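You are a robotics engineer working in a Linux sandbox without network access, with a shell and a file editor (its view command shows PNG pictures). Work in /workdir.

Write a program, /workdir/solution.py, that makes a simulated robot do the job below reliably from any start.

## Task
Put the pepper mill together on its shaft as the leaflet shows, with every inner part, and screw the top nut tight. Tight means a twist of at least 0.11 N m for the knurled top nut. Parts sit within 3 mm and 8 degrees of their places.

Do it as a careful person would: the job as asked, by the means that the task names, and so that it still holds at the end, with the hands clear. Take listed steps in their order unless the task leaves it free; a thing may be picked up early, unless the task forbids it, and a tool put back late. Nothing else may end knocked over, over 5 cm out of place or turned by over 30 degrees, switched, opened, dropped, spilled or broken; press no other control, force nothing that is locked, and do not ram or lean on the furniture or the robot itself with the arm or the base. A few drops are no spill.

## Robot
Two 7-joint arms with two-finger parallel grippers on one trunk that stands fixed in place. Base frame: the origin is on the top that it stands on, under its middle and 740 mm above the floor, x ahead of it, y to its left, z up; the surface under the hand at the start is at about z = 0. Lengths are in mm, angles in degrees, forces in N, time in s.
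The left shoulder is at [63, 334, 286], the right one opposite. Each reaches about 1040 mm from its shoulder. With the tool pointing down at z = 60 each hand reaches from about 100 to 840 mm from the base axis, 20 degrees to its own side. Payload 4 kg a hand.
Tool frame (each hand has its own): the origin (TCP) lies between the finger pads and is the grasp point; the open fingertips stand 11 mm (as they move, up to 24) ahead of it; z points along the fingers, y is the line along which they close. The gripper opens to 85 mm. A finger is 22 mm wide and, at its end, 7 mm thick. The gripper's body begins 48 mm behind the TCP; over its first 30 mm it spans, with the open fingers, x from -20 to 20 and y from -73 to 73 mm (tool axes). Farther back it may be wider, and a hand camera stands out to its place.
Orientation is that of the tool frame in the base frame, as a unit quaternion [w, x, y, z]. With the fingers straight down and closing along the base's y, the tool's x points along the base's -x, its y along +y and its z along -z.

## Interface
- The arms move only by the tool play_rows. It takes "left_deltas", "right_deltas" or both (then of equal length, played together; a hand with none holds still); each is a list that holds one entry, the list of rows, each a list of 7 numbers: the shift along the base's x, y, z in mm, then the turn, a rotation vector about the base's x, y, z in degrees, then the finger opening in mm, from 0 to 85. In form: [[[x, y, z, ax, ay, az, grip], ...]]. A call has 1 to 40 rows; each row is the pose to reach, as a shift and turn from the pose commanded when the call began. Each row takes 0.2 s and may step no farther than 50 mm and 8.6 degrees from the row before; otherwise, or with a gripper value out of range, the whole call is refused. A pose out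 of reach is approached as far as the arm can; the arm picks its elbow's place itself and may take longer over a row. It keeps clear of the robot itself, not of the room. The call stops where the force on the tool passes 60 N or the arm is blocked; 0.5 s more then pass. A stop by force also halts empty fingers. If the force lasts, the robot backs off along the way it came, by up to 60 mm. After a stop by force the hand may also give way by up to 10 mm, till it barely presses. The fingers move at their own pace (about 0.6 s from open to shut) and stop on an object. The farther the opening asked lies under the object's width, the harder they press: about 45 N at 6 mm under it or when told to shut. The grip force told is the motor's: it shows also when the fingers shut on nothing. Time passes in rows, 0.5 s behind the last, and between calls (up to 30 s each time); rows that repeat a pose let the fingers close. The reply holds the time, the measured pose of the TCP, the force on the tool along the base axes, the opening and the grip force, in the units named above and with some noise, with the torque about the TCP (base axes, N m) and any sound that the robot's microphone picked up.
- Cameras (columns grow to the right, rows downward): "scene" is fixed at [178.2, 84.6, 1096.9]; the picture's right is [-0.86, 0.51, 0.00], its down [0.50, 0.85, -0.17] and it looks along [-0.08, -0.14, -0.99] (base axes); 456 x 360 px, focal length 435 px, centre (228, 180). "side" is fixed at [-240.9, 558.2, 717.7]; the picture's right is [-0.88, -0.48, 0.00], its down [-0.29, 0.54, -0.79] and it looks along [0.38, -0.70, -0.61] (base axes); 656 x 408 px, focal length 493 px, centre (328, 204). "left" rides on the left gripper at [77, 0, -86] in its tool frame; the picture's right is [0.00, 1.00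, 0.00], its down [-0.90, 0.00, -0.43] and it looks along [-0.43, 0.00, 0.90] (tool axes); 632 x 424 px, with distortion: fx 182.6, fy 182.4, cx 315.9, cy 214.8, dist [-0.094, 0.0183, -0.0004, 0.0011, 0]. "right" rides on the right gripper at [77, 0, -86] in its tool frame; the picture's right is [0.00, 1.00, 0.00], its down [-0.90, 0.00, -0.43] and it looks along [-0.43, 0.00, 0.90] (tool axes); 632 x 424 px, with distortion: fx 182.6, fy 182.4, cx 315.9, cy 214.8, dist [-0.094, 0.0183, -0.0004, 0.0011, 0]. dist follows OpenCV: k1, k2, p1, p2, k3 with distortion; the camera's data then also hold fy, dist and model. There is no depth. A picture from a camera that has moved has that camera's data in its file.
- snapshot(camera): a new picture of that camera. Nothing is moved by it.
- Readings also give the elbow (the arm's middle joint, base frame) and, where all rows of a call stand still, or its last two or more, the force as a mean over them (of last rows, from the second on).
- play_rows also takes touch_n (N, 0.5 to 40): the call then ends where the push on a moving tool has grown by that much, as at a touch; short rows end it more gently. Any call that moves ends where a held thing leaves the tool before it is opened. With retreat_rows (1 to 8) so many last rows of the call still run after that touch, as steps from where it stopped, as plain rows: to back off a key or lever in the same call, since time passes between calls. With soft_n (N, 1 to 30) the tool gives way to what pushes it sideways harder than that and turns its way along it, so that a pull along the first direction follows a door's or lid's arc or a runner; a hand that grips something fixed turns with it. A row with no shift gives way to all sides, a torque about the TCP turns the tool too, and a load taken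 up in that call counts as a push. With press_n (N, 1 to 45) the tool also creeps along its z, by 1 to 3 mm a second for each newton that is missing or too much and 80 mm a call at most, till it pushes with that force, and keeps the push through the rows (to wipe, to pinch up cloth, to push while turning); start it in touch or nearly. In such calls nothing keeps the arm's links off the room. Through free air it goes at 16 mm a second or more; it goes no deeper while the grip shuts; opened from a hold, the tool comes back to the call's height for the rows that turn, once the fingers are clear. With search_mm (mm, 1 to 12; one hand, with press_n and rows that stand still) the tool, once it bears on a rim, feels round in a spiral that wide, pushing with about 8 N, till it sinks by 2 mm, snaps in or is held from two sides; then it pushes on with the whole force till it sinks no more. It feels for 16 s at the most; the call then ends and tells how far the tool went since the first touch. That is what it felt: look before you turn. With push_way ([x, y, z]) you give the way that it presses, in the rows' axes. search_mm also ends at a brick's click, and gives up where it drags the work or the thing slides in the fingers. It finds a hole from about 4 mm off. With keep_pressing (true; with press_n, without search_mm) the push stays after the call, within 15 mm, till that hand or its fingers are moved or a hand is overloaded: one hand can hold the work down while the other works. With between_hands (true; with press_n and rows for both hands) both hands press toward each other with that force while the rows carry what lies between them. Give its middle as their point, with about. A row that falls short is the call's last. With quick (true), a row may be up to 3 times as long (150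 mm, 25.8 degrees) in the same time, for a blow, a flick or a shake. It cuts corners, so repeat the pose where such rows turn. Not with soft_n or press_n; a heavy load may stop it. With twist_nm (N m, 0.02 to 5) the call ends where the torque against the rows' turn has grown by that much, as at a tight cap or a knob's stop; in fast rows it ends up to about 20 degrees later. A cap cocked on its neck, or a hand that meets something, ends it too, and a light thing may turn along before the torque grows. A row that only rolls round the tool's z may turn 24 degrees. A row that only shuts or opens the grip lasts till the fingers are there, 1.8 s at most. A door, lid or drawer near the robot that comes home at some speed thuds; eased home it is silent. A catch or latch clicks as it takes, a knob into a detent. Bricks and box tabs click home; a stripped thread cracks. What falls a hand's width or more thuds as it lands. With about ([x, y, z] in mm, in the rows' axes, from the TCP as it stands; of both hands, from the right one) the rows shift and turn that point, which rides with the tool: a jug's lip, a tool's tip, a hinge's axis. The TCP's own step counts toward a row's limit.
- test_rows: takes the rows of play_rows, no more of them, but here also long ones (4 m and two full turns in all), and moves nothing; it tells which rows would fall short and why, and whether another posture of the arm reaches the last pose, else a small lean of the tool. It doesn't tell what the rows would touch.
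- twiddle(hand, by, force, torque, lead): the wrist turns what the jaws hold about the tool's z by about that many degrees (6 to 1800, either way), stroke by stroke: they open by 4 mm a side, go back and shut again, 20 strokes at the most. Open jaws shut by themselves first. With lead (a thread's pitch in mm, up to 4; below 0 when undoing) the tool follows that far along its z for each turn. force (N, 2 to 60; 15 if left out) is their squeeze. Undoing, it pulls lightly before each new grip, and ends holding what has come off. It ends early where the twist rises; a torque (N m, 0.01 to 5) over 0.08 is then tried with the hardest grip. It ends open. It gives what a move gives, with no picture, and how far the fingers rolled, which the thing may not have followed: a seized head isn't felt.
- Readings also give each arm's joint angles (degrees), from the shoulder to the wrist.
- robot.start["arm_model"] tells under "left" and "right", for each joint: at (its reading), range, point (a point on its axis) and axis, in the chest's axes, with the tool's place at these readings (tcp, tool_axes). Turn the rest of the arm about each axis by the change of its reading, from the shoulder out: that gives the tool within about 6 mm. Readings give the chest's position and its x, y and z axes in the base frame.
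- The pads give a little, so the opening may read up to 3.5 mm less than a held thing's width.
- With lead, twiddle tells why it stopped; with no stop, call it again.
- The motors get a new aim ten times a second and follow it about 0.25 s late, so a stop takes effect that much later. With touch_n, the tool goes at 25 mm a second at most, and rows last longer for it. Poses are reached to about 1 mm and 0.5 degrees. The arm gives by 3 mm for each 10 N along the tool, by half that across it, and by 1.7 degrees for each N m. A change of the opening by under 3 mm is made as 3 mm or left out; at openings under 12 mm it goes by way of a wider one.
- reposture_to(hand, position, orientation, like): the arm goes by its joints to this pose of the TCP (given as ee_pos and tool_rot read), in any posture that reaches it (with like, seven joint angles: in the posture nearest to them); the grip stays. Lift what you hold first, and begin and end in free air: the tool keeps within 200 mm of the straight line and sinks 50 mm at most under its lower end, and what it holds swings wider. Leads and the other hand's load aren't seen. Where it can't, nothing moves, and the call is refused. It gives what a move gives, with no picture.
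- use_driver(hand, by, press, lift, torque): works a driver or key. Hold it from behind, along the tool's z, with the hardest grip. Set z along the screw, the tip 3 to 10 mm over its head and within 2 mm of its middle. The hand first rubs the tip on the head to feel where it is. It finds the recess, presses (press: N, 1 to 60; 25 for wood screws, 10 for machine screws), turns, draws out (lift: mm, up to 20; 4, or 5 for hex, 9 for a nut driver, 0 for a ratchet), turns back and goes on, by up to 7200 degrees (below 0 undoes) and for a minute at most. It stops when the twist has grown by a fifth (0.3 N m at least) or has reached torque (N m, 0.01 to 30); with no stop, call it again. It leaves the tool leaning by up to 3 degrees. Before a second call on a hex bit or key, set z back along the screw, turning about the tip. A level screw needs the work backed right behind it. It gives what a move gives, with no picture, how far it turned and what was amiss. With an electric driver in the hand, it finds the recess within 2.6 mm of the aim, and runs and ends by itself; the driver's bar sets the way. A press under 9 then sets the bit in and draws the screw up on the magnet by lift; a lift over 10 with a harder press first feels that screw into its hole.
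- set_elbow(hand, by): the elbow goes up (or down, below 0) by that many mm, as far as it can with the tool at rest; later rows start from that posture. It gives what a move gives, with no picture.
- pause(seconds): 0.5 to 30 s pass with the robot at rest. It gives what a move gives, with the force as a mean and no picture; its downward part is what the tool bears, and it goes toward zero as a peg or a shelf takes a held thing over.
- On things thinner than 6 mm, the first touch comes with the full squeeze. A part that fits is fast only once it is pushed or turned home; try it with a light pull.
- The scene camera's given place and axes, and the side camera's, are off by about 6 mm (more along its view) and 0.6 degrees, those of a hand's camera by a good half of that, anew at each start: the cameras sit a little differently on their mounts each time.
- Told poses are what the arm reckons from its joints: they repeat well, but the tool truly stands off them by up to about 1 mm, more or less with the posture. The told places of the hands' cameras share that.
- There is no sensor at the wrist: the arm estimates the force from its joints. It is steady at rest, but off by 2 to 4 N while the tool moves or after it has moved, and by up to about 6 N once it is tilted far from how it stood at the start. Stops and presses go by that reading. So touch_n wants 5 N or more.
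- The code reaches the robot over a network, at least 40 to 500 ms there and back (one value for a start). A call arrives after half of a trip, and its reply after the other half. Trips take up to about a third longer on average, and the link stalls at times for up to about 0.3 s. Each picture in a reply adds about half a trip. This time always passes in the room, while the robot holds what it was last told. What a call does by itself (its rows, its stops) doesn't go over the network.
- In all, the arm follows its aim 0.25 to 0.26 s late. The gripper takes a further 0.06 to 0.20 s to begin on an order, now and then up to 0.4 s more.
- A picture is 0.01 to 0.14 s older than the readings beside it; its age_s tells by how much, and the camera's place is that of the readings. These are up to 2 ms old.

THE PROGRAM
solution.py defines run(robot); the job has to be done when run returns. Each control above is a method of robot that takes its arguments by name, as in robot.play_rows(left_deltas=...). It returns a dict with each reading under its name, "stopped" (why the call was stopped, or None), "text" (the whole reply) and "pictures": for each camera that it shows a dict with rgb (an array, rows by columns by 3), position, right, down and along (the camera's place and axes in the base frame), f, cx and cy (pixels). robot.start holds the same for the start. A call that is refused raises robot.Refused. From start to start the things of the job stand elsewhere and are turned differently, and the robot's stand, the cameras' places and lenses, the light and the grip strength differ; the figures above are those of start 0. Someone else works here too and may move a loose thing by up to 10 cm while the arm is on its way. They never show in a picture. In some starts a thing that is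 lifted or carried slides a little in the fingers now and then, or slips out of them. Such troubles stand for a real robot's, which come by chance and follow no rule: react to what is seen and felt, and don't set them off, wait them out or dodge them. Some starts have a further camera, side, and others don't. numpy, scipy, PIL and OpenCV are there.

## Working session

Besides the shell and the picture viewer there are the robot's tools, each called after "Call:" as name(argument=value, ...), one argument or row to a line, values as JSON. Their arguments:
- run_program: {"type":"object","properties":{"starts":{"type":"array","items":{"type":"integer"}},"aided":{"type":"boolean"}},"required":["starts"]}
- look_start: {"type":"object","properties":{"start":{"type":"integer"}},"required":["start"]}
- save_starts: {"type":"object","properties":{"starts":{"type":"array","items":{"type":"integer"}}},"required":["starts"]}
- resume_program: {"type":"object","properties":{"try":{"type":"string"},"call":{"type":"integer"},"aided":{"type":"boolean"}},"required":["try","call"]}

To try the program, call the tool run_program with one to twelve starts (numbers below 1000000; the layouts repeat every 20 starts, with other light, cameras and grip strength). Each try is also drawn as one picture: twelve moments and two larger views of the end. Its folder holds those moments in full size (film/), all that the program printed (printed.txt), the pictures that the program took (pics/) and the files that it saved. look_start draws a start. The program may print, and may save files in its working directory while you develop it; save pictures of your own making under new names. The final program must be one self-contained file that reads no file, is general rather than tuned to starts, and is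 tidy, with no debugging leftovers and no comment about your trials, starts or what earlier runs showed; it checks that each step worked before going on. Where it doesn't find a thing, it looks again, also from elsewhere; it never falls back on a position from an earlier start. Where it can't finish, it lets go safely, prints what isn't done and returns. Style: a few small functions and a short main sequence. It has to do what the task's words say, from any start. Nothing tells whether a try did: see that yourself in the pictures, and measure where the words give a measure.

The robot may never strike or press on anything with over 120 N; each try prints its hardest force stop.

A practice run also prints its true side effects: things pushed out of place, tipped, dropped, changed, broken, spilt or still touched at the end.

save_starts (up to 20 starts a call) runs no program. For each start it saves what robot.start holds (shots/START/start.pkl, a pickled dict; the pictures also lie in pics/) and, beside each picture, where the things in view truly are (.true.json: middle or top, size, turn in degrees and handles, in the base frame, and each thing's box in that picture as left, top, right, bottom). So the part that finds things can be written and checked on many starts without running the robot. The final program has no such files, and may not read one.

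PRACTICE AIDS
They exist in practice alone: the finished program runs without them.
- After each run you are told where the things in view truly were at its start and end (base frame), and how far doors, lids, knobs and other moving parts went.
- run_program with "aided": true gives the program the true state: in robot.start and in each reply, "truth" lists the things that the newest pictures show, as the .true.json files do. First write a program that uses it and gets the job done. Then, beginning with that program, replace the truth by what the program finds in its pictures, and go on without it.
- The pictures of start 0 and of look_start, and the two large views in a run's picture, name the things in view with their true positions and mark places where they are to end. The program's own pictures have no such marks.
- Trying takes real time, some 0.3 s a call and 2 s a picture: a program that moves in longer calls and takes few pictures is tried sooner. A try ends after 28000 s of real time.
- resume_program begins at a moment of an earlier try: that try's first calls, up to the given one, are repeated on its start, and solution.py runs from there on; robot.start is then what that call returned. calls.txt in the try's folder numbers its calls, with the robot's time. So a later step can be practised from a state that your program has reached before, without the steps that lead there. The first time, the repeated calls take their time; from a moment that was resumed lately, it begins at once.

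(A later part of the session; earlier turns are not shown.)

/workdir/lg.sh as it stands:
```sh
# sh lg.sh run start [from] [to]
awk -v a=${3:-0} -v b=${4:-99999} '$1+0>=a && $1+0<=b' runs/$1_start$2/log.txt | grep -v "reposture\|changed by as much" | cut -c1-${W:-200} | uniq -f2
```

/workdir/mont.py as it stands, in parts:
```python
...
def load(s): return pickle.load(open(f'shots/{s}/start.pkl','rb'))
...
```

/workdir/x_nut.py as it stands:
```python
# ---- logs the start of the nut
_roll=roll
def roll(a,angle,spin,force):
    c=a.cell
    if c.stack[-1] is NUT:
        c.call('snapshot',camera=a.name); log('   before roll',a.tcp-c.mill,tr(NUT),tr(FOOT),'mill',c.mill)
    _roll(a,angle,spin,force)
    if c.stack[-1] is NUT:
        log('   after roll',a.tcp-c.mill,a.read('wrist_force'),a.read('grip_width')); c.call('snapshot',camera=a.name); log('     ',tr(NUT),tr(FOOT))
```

```bash
cd /workdir; sh lg.sh 044 103 | awk '/take nut/{f=1} f' | head -24 | cut -c1-230; echo; grep -h "sink nut" runs/03[5-7]*/log.txt runs/04[0-2]*/log.txt runs/044*/log.txt | sed -E 's/.*sink nut//' | tr '\n' ';' | cut -c1-2500
```

```text
 726.4 c383 take nut left score 16 lean 0 at [  80.7 -162.7    0. ] tilt 0 -> fit
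 745.1 c390   follow nut moved [ 0.8 -1.8] err [ 0.5 -1.5] q 1.94
 747.4 c392   follow nut moved [0.7 0.4] err [ 1.1 -1.1] q 1.69
 756.1 c398   grasp 21 reads 20.7 42.7 True
 756.1 c399   carry from level 3
 763.8 c403   follow foot moved [ 0.  -0.4] err [ 0.  -1.2] q 2.86
 763.8 c403   in hand: slid 2.8 true-believed [ 1.4 -0.1 -2.3] [nut true [ 295. -187.  202.] z193 tilt 0 yaw -150]
 771.5 c409   sink nut [ -0.2  -0.8 156.2] [ 1.6 -0.9  1.1] True
 771.5 c410    before roll [ -0.   -1.1 184.7] [nut true [ 310. -215.  168.] z159 tilt 1 yaw -150] [foot true [ 309. -211.   80.] z0 tilt 0 yaw -71] mill [ 309.  -212.2    0. ]
 776.4 c411    after roll [ -1.3  -1.5 185.1] [-1.4 -0.4  9.2] 20.7
 776.4 c412       [nut true [ 306. -213.  168.] z159 tilt 0 yaw 60] [foot true [ 310. -212.   80.] z0 tilt 1 yaw -72]
 778.5 c413   sound ['heard: thud']
 783.0 c414   sound ['heard: thud, thud']
 785.0 c415   grasp 21 reads 13.6 0.1 False
 785.0 c415 TROUBLE in take : the top nut is not on the shaft
 785.0 c415 search ['top nut'] [ 309.  -212.2  152. ]
 919.7 c471 TROUBLE in search : not found: top nut
 919.7 c471 search ['top nut'] [ 309.  -212.2  152. ]
1063.5 c525 TROUBLE in search : not found: top nut
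1063.5 c525 search ['top nut'] [ 309.  -212.2  152. ]
1233.8 c584 TROUBLE in search : not found: top nut
1249.1 c585 END cpu 120
1249.1 c586 [foot true [ 310. -211.   80.] z0 tilt 0 yaw -72]
1249.1 c586 [cone true [ 309. -211.   18.] z10 tilt 0 yaw 18]

 [ -0.3  -1.2 159.1] [-0.8  1.4  1.1] True; [ -1.   -0.3 151.9] [-0.5  0.1  1.8] True; [  0.4   0.3 159.3] [ 1.1 -1.3  1.3] True; [ -0.2  -0.4 157.8] [0.8 1.4 2.6] True; [  0.9   0.3 156.5] [ 0.   0.7 -1.5] True; [  0.2   0.1 158.5] [ 2.1 -0.1  0.5] True; [  0.3   0.6 161.8] [2.4 0.2 1.5] False; [  1.5  -0.4 161.7] [2.  1.  0.8] False; [  0.6   1.9 162.1] [1.8 0.7 1.3] False; [ -0.9   0.9 162.7] [2.1 2.  0.3] False; [ -1.3  -0.3 162.8] [2.6 1.3 1.3] False; [  0.9   0.  161.5] [0.9 0.3 0.2] False; [  2.6   0.3 162.8] [1.3 0.4 1.9] False; [  2.1   2.5 162.8] [1.4 1.6 0.9] False; [  0.2   3.1 162.9] [1.1 0.4 2.1] False; [ -1.5   2.2 162.7] [ 0.  -0.1  1.5] False; [ -2.5   0.3 162.9] [ 0.8 -0.4  0.2] False; [ -1.   -1.6 161.4] [0.7 1.1 1.4] False; [ -0.3  -1.7 161.5] [-0.3  0.4 -0.3] False; [  1.8  -1.6 162.8] [-0.3  1.   0.2] False; [ -0.7  -0.3 160.8] [-3.2  0.4 -0.9] True; [  0.3  -0.3 158.6] [-1.1  1.4 -0.5] True; [ -0.2   0.  157.3] [1.  0.  0.5] True; [  0.3   0.5 154.3] [-0.2  0.8  0.5] True; [  1.   -0.2 155.6] [-0.2 -0.1  0.4] True; [ -0.1  -0.4 154.3] [-1.1 -0.2  1. ] True; [ -0.8   0.5 157.7] [1.4 1.7 2. ] True; [ -0.    0.5 157.4] [1.  0.2 1. ] True; [ -0.5  -0.6 150.6] [0.5 0.6 0. ] True; [  0.2   0.1 154.6] [1.3 1.  1.6] True; [ -0.4  -0.2 156.6] [ 2.6 -0.6 -1.2] True; [ -0.3  -0.6 158.1] [ 0.1 -0.8 -0.6] True; [  0.2   0.1 158.1] [-1.7 -1.2  0.7] True; [ -0.9  -0.1 157.4] [ 2.6 -2.1  0.3] True; [  0.7   0.1 155.8] [-1.5  0.8  0.2] True; [ -0.2   0.7 158.3] [-0.4  0.1 -0.1] True; [ -0.4   0.7 159.4] [-2.6 -0.7  0.1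] True; [  0.6   0.1 157.1] [ 1.3 -1.3  0. ] True; [ -0.7   0.2 158.2] [2.7 3.5 0.2] True; [ -0.3   0.2 157.8] [-3.1 -2.   2.4] True; [  0.1  -0.1 157.8] [-0.5  0.5 -0.3] True; [ -0.7  -0.5 156.7] [-0.2 -1.1  1.2] True; [ -0.2   1.1 158. ] [ 0.  -0.2  0.9] True; [  0.3  -0.1 158.3] [-1.3 -0.2  2.8] True; [ -0.2   0.7 158.4] [-0.3  0.7  1.8] True; [ -0.2  -0.1 158.9] [-1.2  2.8  3.1] True; [ -0.2  -0.8 156.2] [ 1.6 -0.9  1.1] True; [ -0.5  -0.5 157.7] [0.9 1.3 0.4] True;
```

```bash
cd /workdir; awk '$1>=42 && $1<=150{printf "%s:%s:%s ",$1,int($2),substr($4,1,1)}' runs/043_start109/calls.txt; echo; python3 - <<'E'
import json,glob
for f in sorted(glob.glob('/workdir/runs/043_start109/pics/*.json'))[15:50]:
    d=json.load(open(f)); print(f.split('/')[-1][:-5],[round(x) for x in d['position']],[round(x,1) for x in d['along']],end='; ')
E
```

```text
42:108:r 43:108:s 44:139:p 45:145:p 46:146:p 47:146:s 48:148:p 49:148:s 50:150:p 51:151:p 52:152:p 53:154:p 54:155:p 55:157:p 56:159:p 57:160:p 58:162:p 59:164:p 60:165:p 61:166:s 62:167:p 63:170:r 64:170:s 65:176:p 66:178:p 67:178:s 68:179:p 69:183:p 70:184:p 71:184:s 72:187:p 73:189:p 74:190:p 75:190:s 76:193:p 77:193:s 78:194:p 79:196:p 80:198:p 81:198:s 82:200:p 83:203:p 84:204:p 85:204:s 86:205:p 87:207:p 88:208:p 89:209:p 90:210:p 91:213:p 92:215:p 93:218:p 94:221:p 95:223:p 96:225:p 97:226:p 98:228:p 99:228:s 100:235:p 101:243:p 102:246:r 103:247:p 104:247:s 105:250:p 106:250:s 107:251:p 108:252:p 109:254:p 110:255:p 111:257:p 112:259:p 113:259:s 114:261:p 115:263:p 116:264:p 117:268:p 118:268:s 119:271:p 120:271:s 121:281:p 122:284:r 123:285:p 124:285:s 125:286:p 126:288:p 127:289:p 128:289:s 129:291:p 130:301:p 131:304:p 132:312:p 133:316:r 134:316:s 135:322:p 136:323:p 137:323:s 138:325:p 139:334:p 140:335:p 141:335:s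 142:336:p 143:341:p 144:341:s 145:346:p 146:347:p 147:348:s 148:354:p 149:354:s 150:357:p 
052_right [300, -310, 300] [-0.1, -0.4, -0.9]; 056_right [190, -440, 310] [-0.3, -0.3, -0.9]; 062_left [78, -23, 362] [0.2, 0.1, -1.0]; 064_left [71, -27, 275] [0.2, 0.1, -1.0]; 078_left [142, 52, 311] [0.3, 0.3, -0.9]; 081_left [142, -48, 310] [0.3, 0.3, -0.9]; 085_left [169, 0, 269] [-0.3, 0.3, -0.9]; 089_left [169, 38, 269] [-0.3, -0.3, -0.9]; 094_left [340, 114, 302] [-0.3, -0.3, -0.9]; 096_left [340, 113, 152] [-0.3, -0.3, -0.9]; 101_left [340, 113, 112] [-0.3, -0.3, -0.9]; 105_left [196, 18, 306] [-0.4, 0.0, -0.9]; 121_left [183, -14, 306] [-0.3, 0.3, -0.9]; 127_right [-53, 77, 301] [0.3, 0.3, -0.9]; 130_right [-54, 75, 156] [0.3, 0.3, -0.9]; 137_right [-54, 76, 116] [0.3, 0.3, -0.9]; 143_right [-10, 196, 310] [0.2, -0.4, -0.9]; 145_right [-20, 83, 310] [0.4, -0.1, -0.9]; 150_right [213, 393, 205] [-0.4, 0.7, -0.6]; 154_right [212, 394, 205] [-0.4, 0.7, -0.6]; 161_left [-200, 182, 311] [0.4, 0.1, -0.9]; 165_left [-179, -6, 310] [0.3, -0.1, -0.9]; 169_left [126, -38, 310] [0.1, -0.1, -1.0]; 173_left [191, 204, 311] [-0.2, -0.4, -0.9]; 176_left [291, 61, 301] [-0.4, -0.0, -0.9]; 178_left [136, 31, 380] [0.4, -0.0, -0.9]; 181_left [0, 141, 301] [0.3, 0.3, -0.9]; 185_left [191, 190, 301] [0.0, -0.4, -0.9]; 188_left [300, 311, 300] [-0.1, 0.4, -0.9]; 191_left [191, 442, 311] [-0.3, 0.3, -0.9]; 196_right [291, -60, 300] [-0.4, 0.0, -0.9]; 198_right [136, -30, 380] [0.4, -0.0, -0.9]; 202_right [1, -140, 299] [0.3, -0.3, -0.9]; 206_right [190, -190, 300] [-0.1, 0.4, -0.9]; 209_right [300, -310, 300] [-0.1, -0.4, -0.9]; 
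```

View /workdir/runs/043_start109/film.png

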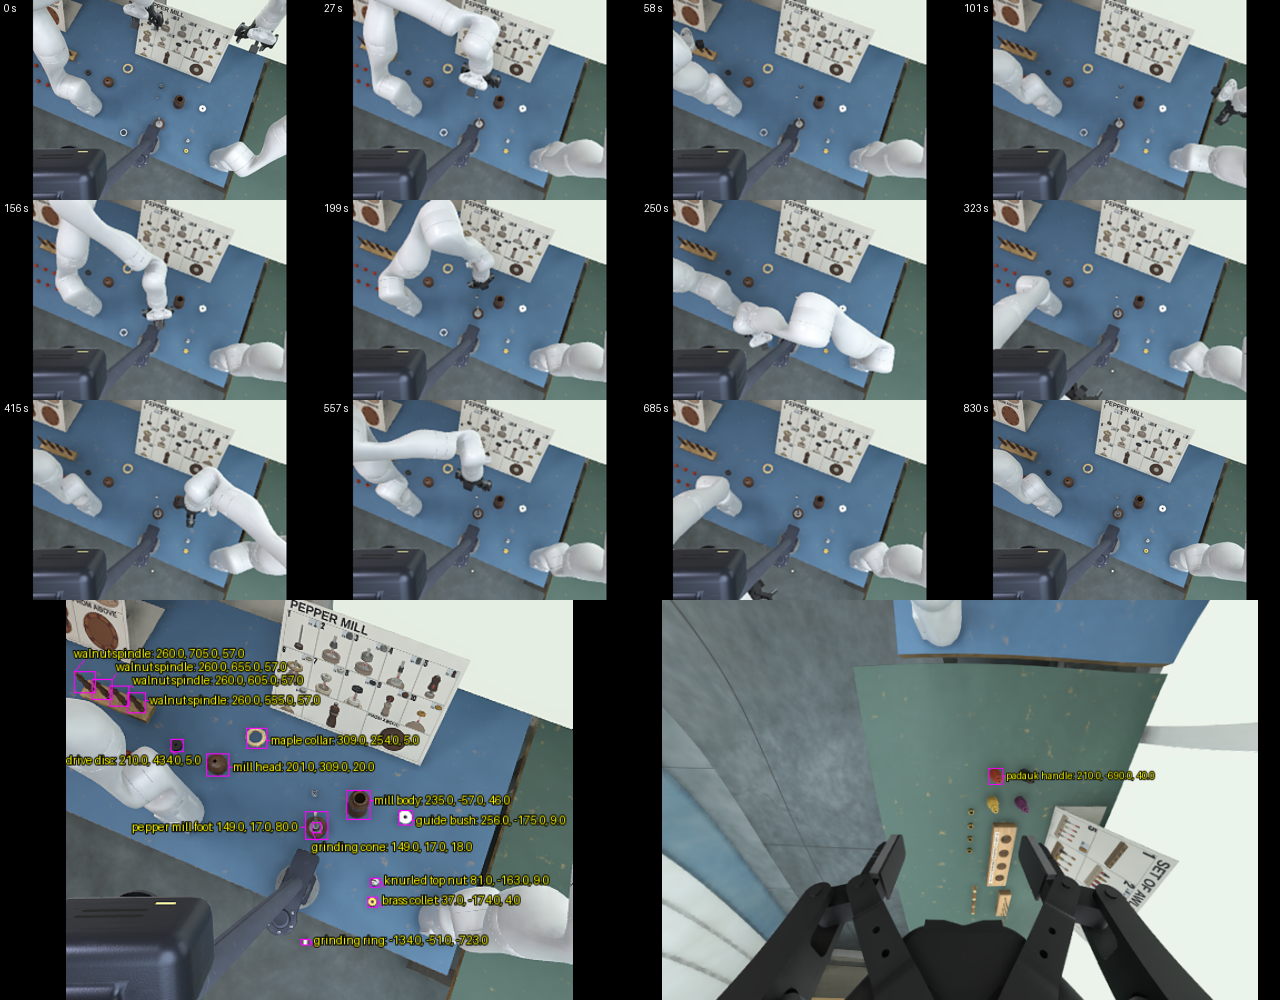

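```bash
cd /workdir && ls && cat bx.sh && cat src/h_skills.py
```

```text
a.png
att.py
build_exp.sh
bx.sh
c1.py
c2.py
cal0.py
dat.py
dsc.py
dv.py
dv2.py
e3.py
e4.py
e5.py
e6.py
ed.py
ev.py
exp1.py
exp2.py
fake.py
fitc.py
fm.py
kin0.py
lab.py
lg.sh
lib0.py
mc.py
mc1.txt
mc2.txt
mc3.py
mc4.py
mk.py
mkres.py
ml.py
mock.py
mont.py
old
p0.txt
p1.txt
p2.txt
pics
plan20.py
rc.py
runs
s16.txt
s3.txt
set.pkl
set2.pkl
shots
sm.sh
smoke.py
solution.py
src
start0
t.py
tb.sh
tr.py
v
vis.py
x1.py
x2.py
x3.py
x4.py
x5.py
x6.py
x7.py
x8.py
x9.py
x_dev.py
x_drop.py
x_nut.py
x_tight.py
x_truth.py
xr.py
cat src/a_head.py src/b_parts.py src/c_motion.py src/d_cell.py src/e_eyes.py src/f_plans.py src/g_finding.py $(ls src/h_*.py 2>/dev/null) "$@" > solution.py; python3 -c "import ast;ast.parse(open('solution.py').read())"
# ---------------------------------------------------------------- taking and putting

def approach(cell, way, part, opening):
    """Brings the open fingers around a part, with an eye on it."""
    arm, planned = way.arm, cell.places[part].origin
    arm.go(way, opening)
    for stage, reach in ((way.path[0], 10), (way.path[2:4], 4)):
        arm.move(stage + cell.places[part].origin - planned, way.turn, hold=2)
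        follow(cell, part, arm.look(), reach)
    path = way.path + cell.places[part].origin - planned
    arm.settle(path[4], way.turn)
    if arm.reach(path[5], way.turn, step=5.0, hold=2, touch_n=10) and np.linalg.norm(arm.tcp - path[5]) > 2.5:
        raise Trouble(f"the fingers met something at the {part.name}")


def grasp(arm, width):
    """Shuts the fingers; returns whether there is a thing of that width between them."""
    arm.move(opening=max(0, width - 8), hold=4)
    return -4.5 < arm.read("grip_width") - width < 3


def find_in_fingers(arm, view, way, reach):
    """Brings the load's place in the fingers up to date, along one way."""
    shift = match([view], arm.cell.carried, reach, axes=[way], held=True).shift
    arm.load = arm.load._replace(place=arm.load.place.shifted(arm.turn.inv().apply(shift)))


def take(cell, grip):
    """Takes a part, and carries it on to the shaft or to another place on the table."""
    way, load, onward = grip
    arm, part = way.arm, load.part
    approach(cell, way, part, load.width + 16)
    cell.forget(part)
    if not grasp(arm, load.width):
        raise Trouble(f"the {part.name} is not between the fingers")
    arm.load = load
    if onward:
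        put_down(cell, arm, onward)
    else:
        find_in_fingers(arm, arm.look(), arm.turn.apply([1, 0, 0]), 4)
        fit(cell, arm)


def put_down(cell, arm, way=None):
    """Sets the load on the table, in the open."""
    part = arm.load.part
    if way is None:
        arm.withdraw()
        way = putting_way(arm, arm.load, arm.joints, free_spots(cell, part))
    if way is None:
        raise Trouble(f"there is no room to set the {part.name} down")
    arm.go(way, arm.load.width + 16, lowest=3)
    arm.move(way.path[3], way.turn)
    low = way.path[5]
    if not any(arm.reach(low - 25 * UP, way.turn, step=3.0, touch_n=6) and arm.tcp[2] < low[2] + 2 for _ in range(3)):
        raise Trouble(f"the {part.name} did not get down to the table")
    if part in cell.fallen:
        cell.trail = arm.held
    else:
        cell.put(part, part.resting(part.middle(arm.held)))
    cell.shifted.add(part)
    arm.let_go()
    arm.withdraw()


def lay_aside(cell, arm):
    """Marks the load to go back to the table and get a closer look."""
    arm.load = arm.load._replace(goal=arm.load.goal or 0)
    cell.fallen.add(arm.load.part)


# ---------------------------------------------------------------- fitting

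POKES = np.vstack([np.zeros(3), *(around(np.array([radius, 0.0]), np.linspace(0, 2 * np.pi, count, False))
                                  for radius, count in ((1.3, 5), (2.5, 8)))])


def roll(arm, angle, spin, force):
    """Turns the hand clockwise about the shaft while it presses down."""
    pivot = (arm.held.origin - arm.tcp) * FLAT if arm.load else np.zeros(3)
    arm.reach(None, arm.turn * Rotation.from_euler("z", angle, degrees=True), spin=spin, press_n=force, about=pivot.tolist())


def over_shaft(arm, place, height, turn):
    """Where the TCP is when a thing at this place in the fingers is on the shaft's axis at this height."""
    tcp = arm.cell.mill + height * UP - turn.apply(place.origin)
    return np.r_[tcp[:2], max(tcp[2], LOWEST_OVER_SHAFT)]


def view_mill(cell, way, opening):
    """Takes a hand to where it sees the mill, and brings the places of the mill and of the load up to date."""
    arm = way.arm
    arm.go(way, opening)
    arm.move(way.path[0], way.turn, hold=2)
    view, cell.jaws = arm.look(), way.turn.apply([0, 1, 0])
    if arm.load:
        find_in_fingers(arm, view, UP, 6)
    follow(cell, FOOT, view, 6)
    return view


def sink(arm):
    """Lowers the load till it touches something; returns whether it got as far as the hand can take it."""
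    part, place = arm.load[:2]
    low = over_shaft(arm, place, part.seat - 10, arm.turn)[2]
    touched = arm.reach(np.r_[arm.tcp[:2], low], step=3.0, touch_n=6)
    return not touched or arm.held.origin[2] < part.seat + part.proud


def find_square(arm):
    """Turns the load on the top of the shaft's square till its hole goes over it."""
    for _ in range(6):
        roll(arm, 20, 3.0, 7)
        if arm.held.origin[2] < SQUARE_TOP - 6:
            return sink(arm)


def thread(arm, turn):
    """Feels the load onto the shaft and down it; returns whether it went."""
    part, place = arm.load[:2]
    height = SHAFT_TOP
    arm.move(over_shaft(arm, place, height + 25, turn), turn)
    for poke in POKES:
        arm.settle(over_shaft(arm, place, height + 4, turn) + poke, turn)
        if sink(arm) or part.square and abs(arm.held.origin[2] - SQUARE_TOP) < 4.5 and find_square(arm):
            return True
        height = min(arm.held.origin[2], SHAFT_TOP)
        arm.move(arm.tcp + 4 * UP, turn)


def grasp_nut(arm):
    if not grasp(arm, NUT.width):
        arm.cell.unstack()
        raise Trouble("the top nut is not on the shaft")


def start_nut(arm):
    """Screws the nut on by a good turn, pressing lightly so that the foot stays."""
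    tcp, turn = np.r_[arm.held.origin[:2], arm.tcp[2]], arm.turn
    for stroke in range(3):
        if stroke:
            arm.let_go()
            arm.move(tcp, turn, spin=8.0)
            grasp_nut(arm)
        roll(arm, STROKE, 8.0, 8)


def fit(cell, arm):
    """Puts the load on the shaft."""
    part = arm.load.part
    ways = fitting_ways(arm, arm.load, cell.mill, STROKE if part.square or part is NUT else 0)
    if not ways:
        return lay_aside(cell, arm)
    view_mill(cell, ways[0], part.width + 12)
    try:
        if not thread(arm, ways[0].turn):
            return lay_aside(cell, arm)
    except Trouble:
        if arm.load:
            raise
    cell.stack_up(part)
    if part is NUT and arm.load:
        start_nut(arm)
    arm.let_go()


def feel_height(arm, part, turn):
    """Presses a part home with the fingertips; returns the height of its bottom."""
    opening, force = part.press
    under_tips = Place((fingertip(opening) + part.height) * UP, None)
    arm.move(over_shaft(arm, under_tips, SHAFT_TOP + 5, turn), turn, opening, hold=3)
    low = over_shaft(arm, under_tips, part.seat - 6, turn)
    if arm.reach(low, turn, step=4.0, touch_n=6) and force:
        arm.reach(hold=10, press_n=force)
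        arm.reach(arm.tcp + (4 + force / 3) * UP, turn, hold=2)
        arm.reach(low, turn, step=2.0, touch_n=6)
    height = arm.tool.at(under_tips.origin)[2]
    arm.reach(arm.tcp + 6 * UP, turn)
    return height


def see_height(cell, part, view):
    """The height at which a view shows the last part of the stack on the shaft; far below the table if it does not."""
    def score(height):
        things = {**cell.group(FOOT, cell.places[FOOT]), part: cell.places[FOOT].shifted(height * UP)}
        return match([view], things, 2).score
    return max([-999, *np.arange(part.seat, SHAFT_TOP, 4)], key=score)


def check_seat(cell):
    """Makes sure that the last part is in its place, and takes hold of it again if it hangs above.

    The fingers press crosswise to the way they held it, which levels a part that has cocked.
    """
    part = cell.stack[-1]
    ways = [way for arm in cell.arms for way in fitting_ways(arm, hold(part), cell.mill)]
    if not ways:
        raise Trouble("the mill is out of reach")
    way = min(ways, key=lambda way: way.score + 15 * bool(part.press) * abs(way.turn.apply([0, 1, 0]) @ cell.jaws))
    view = view_mill(cell, way, part.width + 12)
    height = feel_height(way.arm, part, way.turn) if part.press else see_height(cell, part, view)
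    if height < part.seat - 4:
        cell.unstack()
        raise Trouble(f"the {part.name} is not on the shaft")
    if height < max(part.seat + 3, 90):
        cell.seated = part
    elif part is not BUSH:
        way.arm.move(over_shaft(way.arm, hold(part).place, height + 25, way.turn), way.turn, part.width + 12, hold=3)
        way.arm.move(over_shaft(way.arm, hold(part).place, height, way.turn), way.turn, step=5.0, touch_n=10)
        if grasp(way.arm, part.width):
            cell.unstack()
            way.arm.load = hold(part)


def screw_down(cell, way):
    """Turns the nut till the twist stops it twice running."""
    arm, stops = way.arm, 0
    view_mill(cell, way, NUT.width + 12)
    arm.move(way.path[1], way.turn)
    arm.settle(cell.mill + 182.5 * UP, way.turn)
    grasp_nut(arm)
    arm.let_go()
    for _ in range(10):
        arm.settle(cell.mill + max(arm.tcp[2], 178) * UP, arm.turn)
        stopped = cell.call("twiddle", hand=arm.name, by=90 if stops else 1080, force=15, lead=1, torque=0.2)
        stops = stops + 1 if stopped and "twist" in stopped else 0
        if stops == 2:
            arm.move(arm.tcp + 30 * UP)
            cell.tight = abs(feel_height(arm, NUT, arm.turn) - NUT.seat) < 2.5
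            return


def tighten(cell):
    """One hand holds the foot while the other screws the nut tight."""
    ways = plan_tightening(cell, cell.mill)
    if not ways:
        raise Trouble("there is no room to hold the foot")
    holder, turner = (way.arm for way in ways)
    approach(cell, ways[0], FOOT, 74)
    if not grasp(holder, 2 * FOOT.radius):
        raise Trouble("the foot is not between the fingers")
    holder.parked = True
    try:
        screw_down(cell, ways[1])
    finally:
        holder.parked = False
        turner.park()


# ---------------------------------------------------------------- the job

def next_grip(cell):
    """The grip on the next part, to fit it or to bring it into the open first; or on a thing that hinders that."""
    part, mill = PARTS[len(cell.stack)], cell.mill
    if cell.places[FOOT].tilt > 1 or not (workable(cell, mill) if part is CONE else fitters(cell, mill)):
        part = FOOT
    elif cell.places[part].tilt < 1:
        direct = grips(cell, part, cell.places[part], fitters(cell, mill))
        if direct and direct[0].way.score < EASY:
            return direct[0]
    movable = [each for each in [FOOT, *PARTS[len(cell.stack):]] if each is part or each not in cell.shifted]
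    distances = {each: np.linalg.norm(cell.places[each].origin - cell.places[part].origin) for each in movable}
    for each in sorted(movable, key=distances.get):
        if distances[each] < 150 and (grip := plan_shift(cell, each)):
            return grip
    cell.shifted.clear()
    cell.forget(part)
    raise Trouble(f"the {part.name} lies where no hand can take it")


def advance(cell):
    """Takes the step that is due."""
    arm = cell.carrier
    if not cell.surveyed:
        survey(cell)
    elif cell.missing:
        search(cell)
    elif arm:
        (fit if arm.load.goal is None else put_down)(cell, arm)
    elif cell.stack == PARTS:
        tighten(cell)
    elif cell.seated is not cell.stack[-1]:
        check_seat(cell)
    else:
        take(cell, next_grip(cell))


def finish(cell):
    """Sets down what is held, takes the hands away, the upper one first, and tells what is not done."""
    for arm in sorted(cell.arms, key=lambda arm: -arm.tcp[2]):
        if arm.load:
            lay_aside(cell, arm)
            attempt(put_down, cell, arm)
        any(attempt(arm.park) for _ in range(3))
    left = [f"fitting the {part.name}" for part in PARTS[PARTS.index(cell.seated) + 1:-1]] + ["screwing the top nut tight"]
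    print("The mill is together and its top nut is tight." if cell.tight else "Not done: " + ", ".join(left))


def run(robot):
    cell, steps, troubles = Cell(robot), Counter(), Counter()
    while not cell.tight and steps[cell.seated] < 30 and troubles[cell.seated] < 12 and cell.vain_searches < 3:
        stage = cell.seated
        cell.troubles = troubles[stage]
        steps[stage] += 1
        troubles[stage] += not attempt(advance, cell)
    finish(cell)
```

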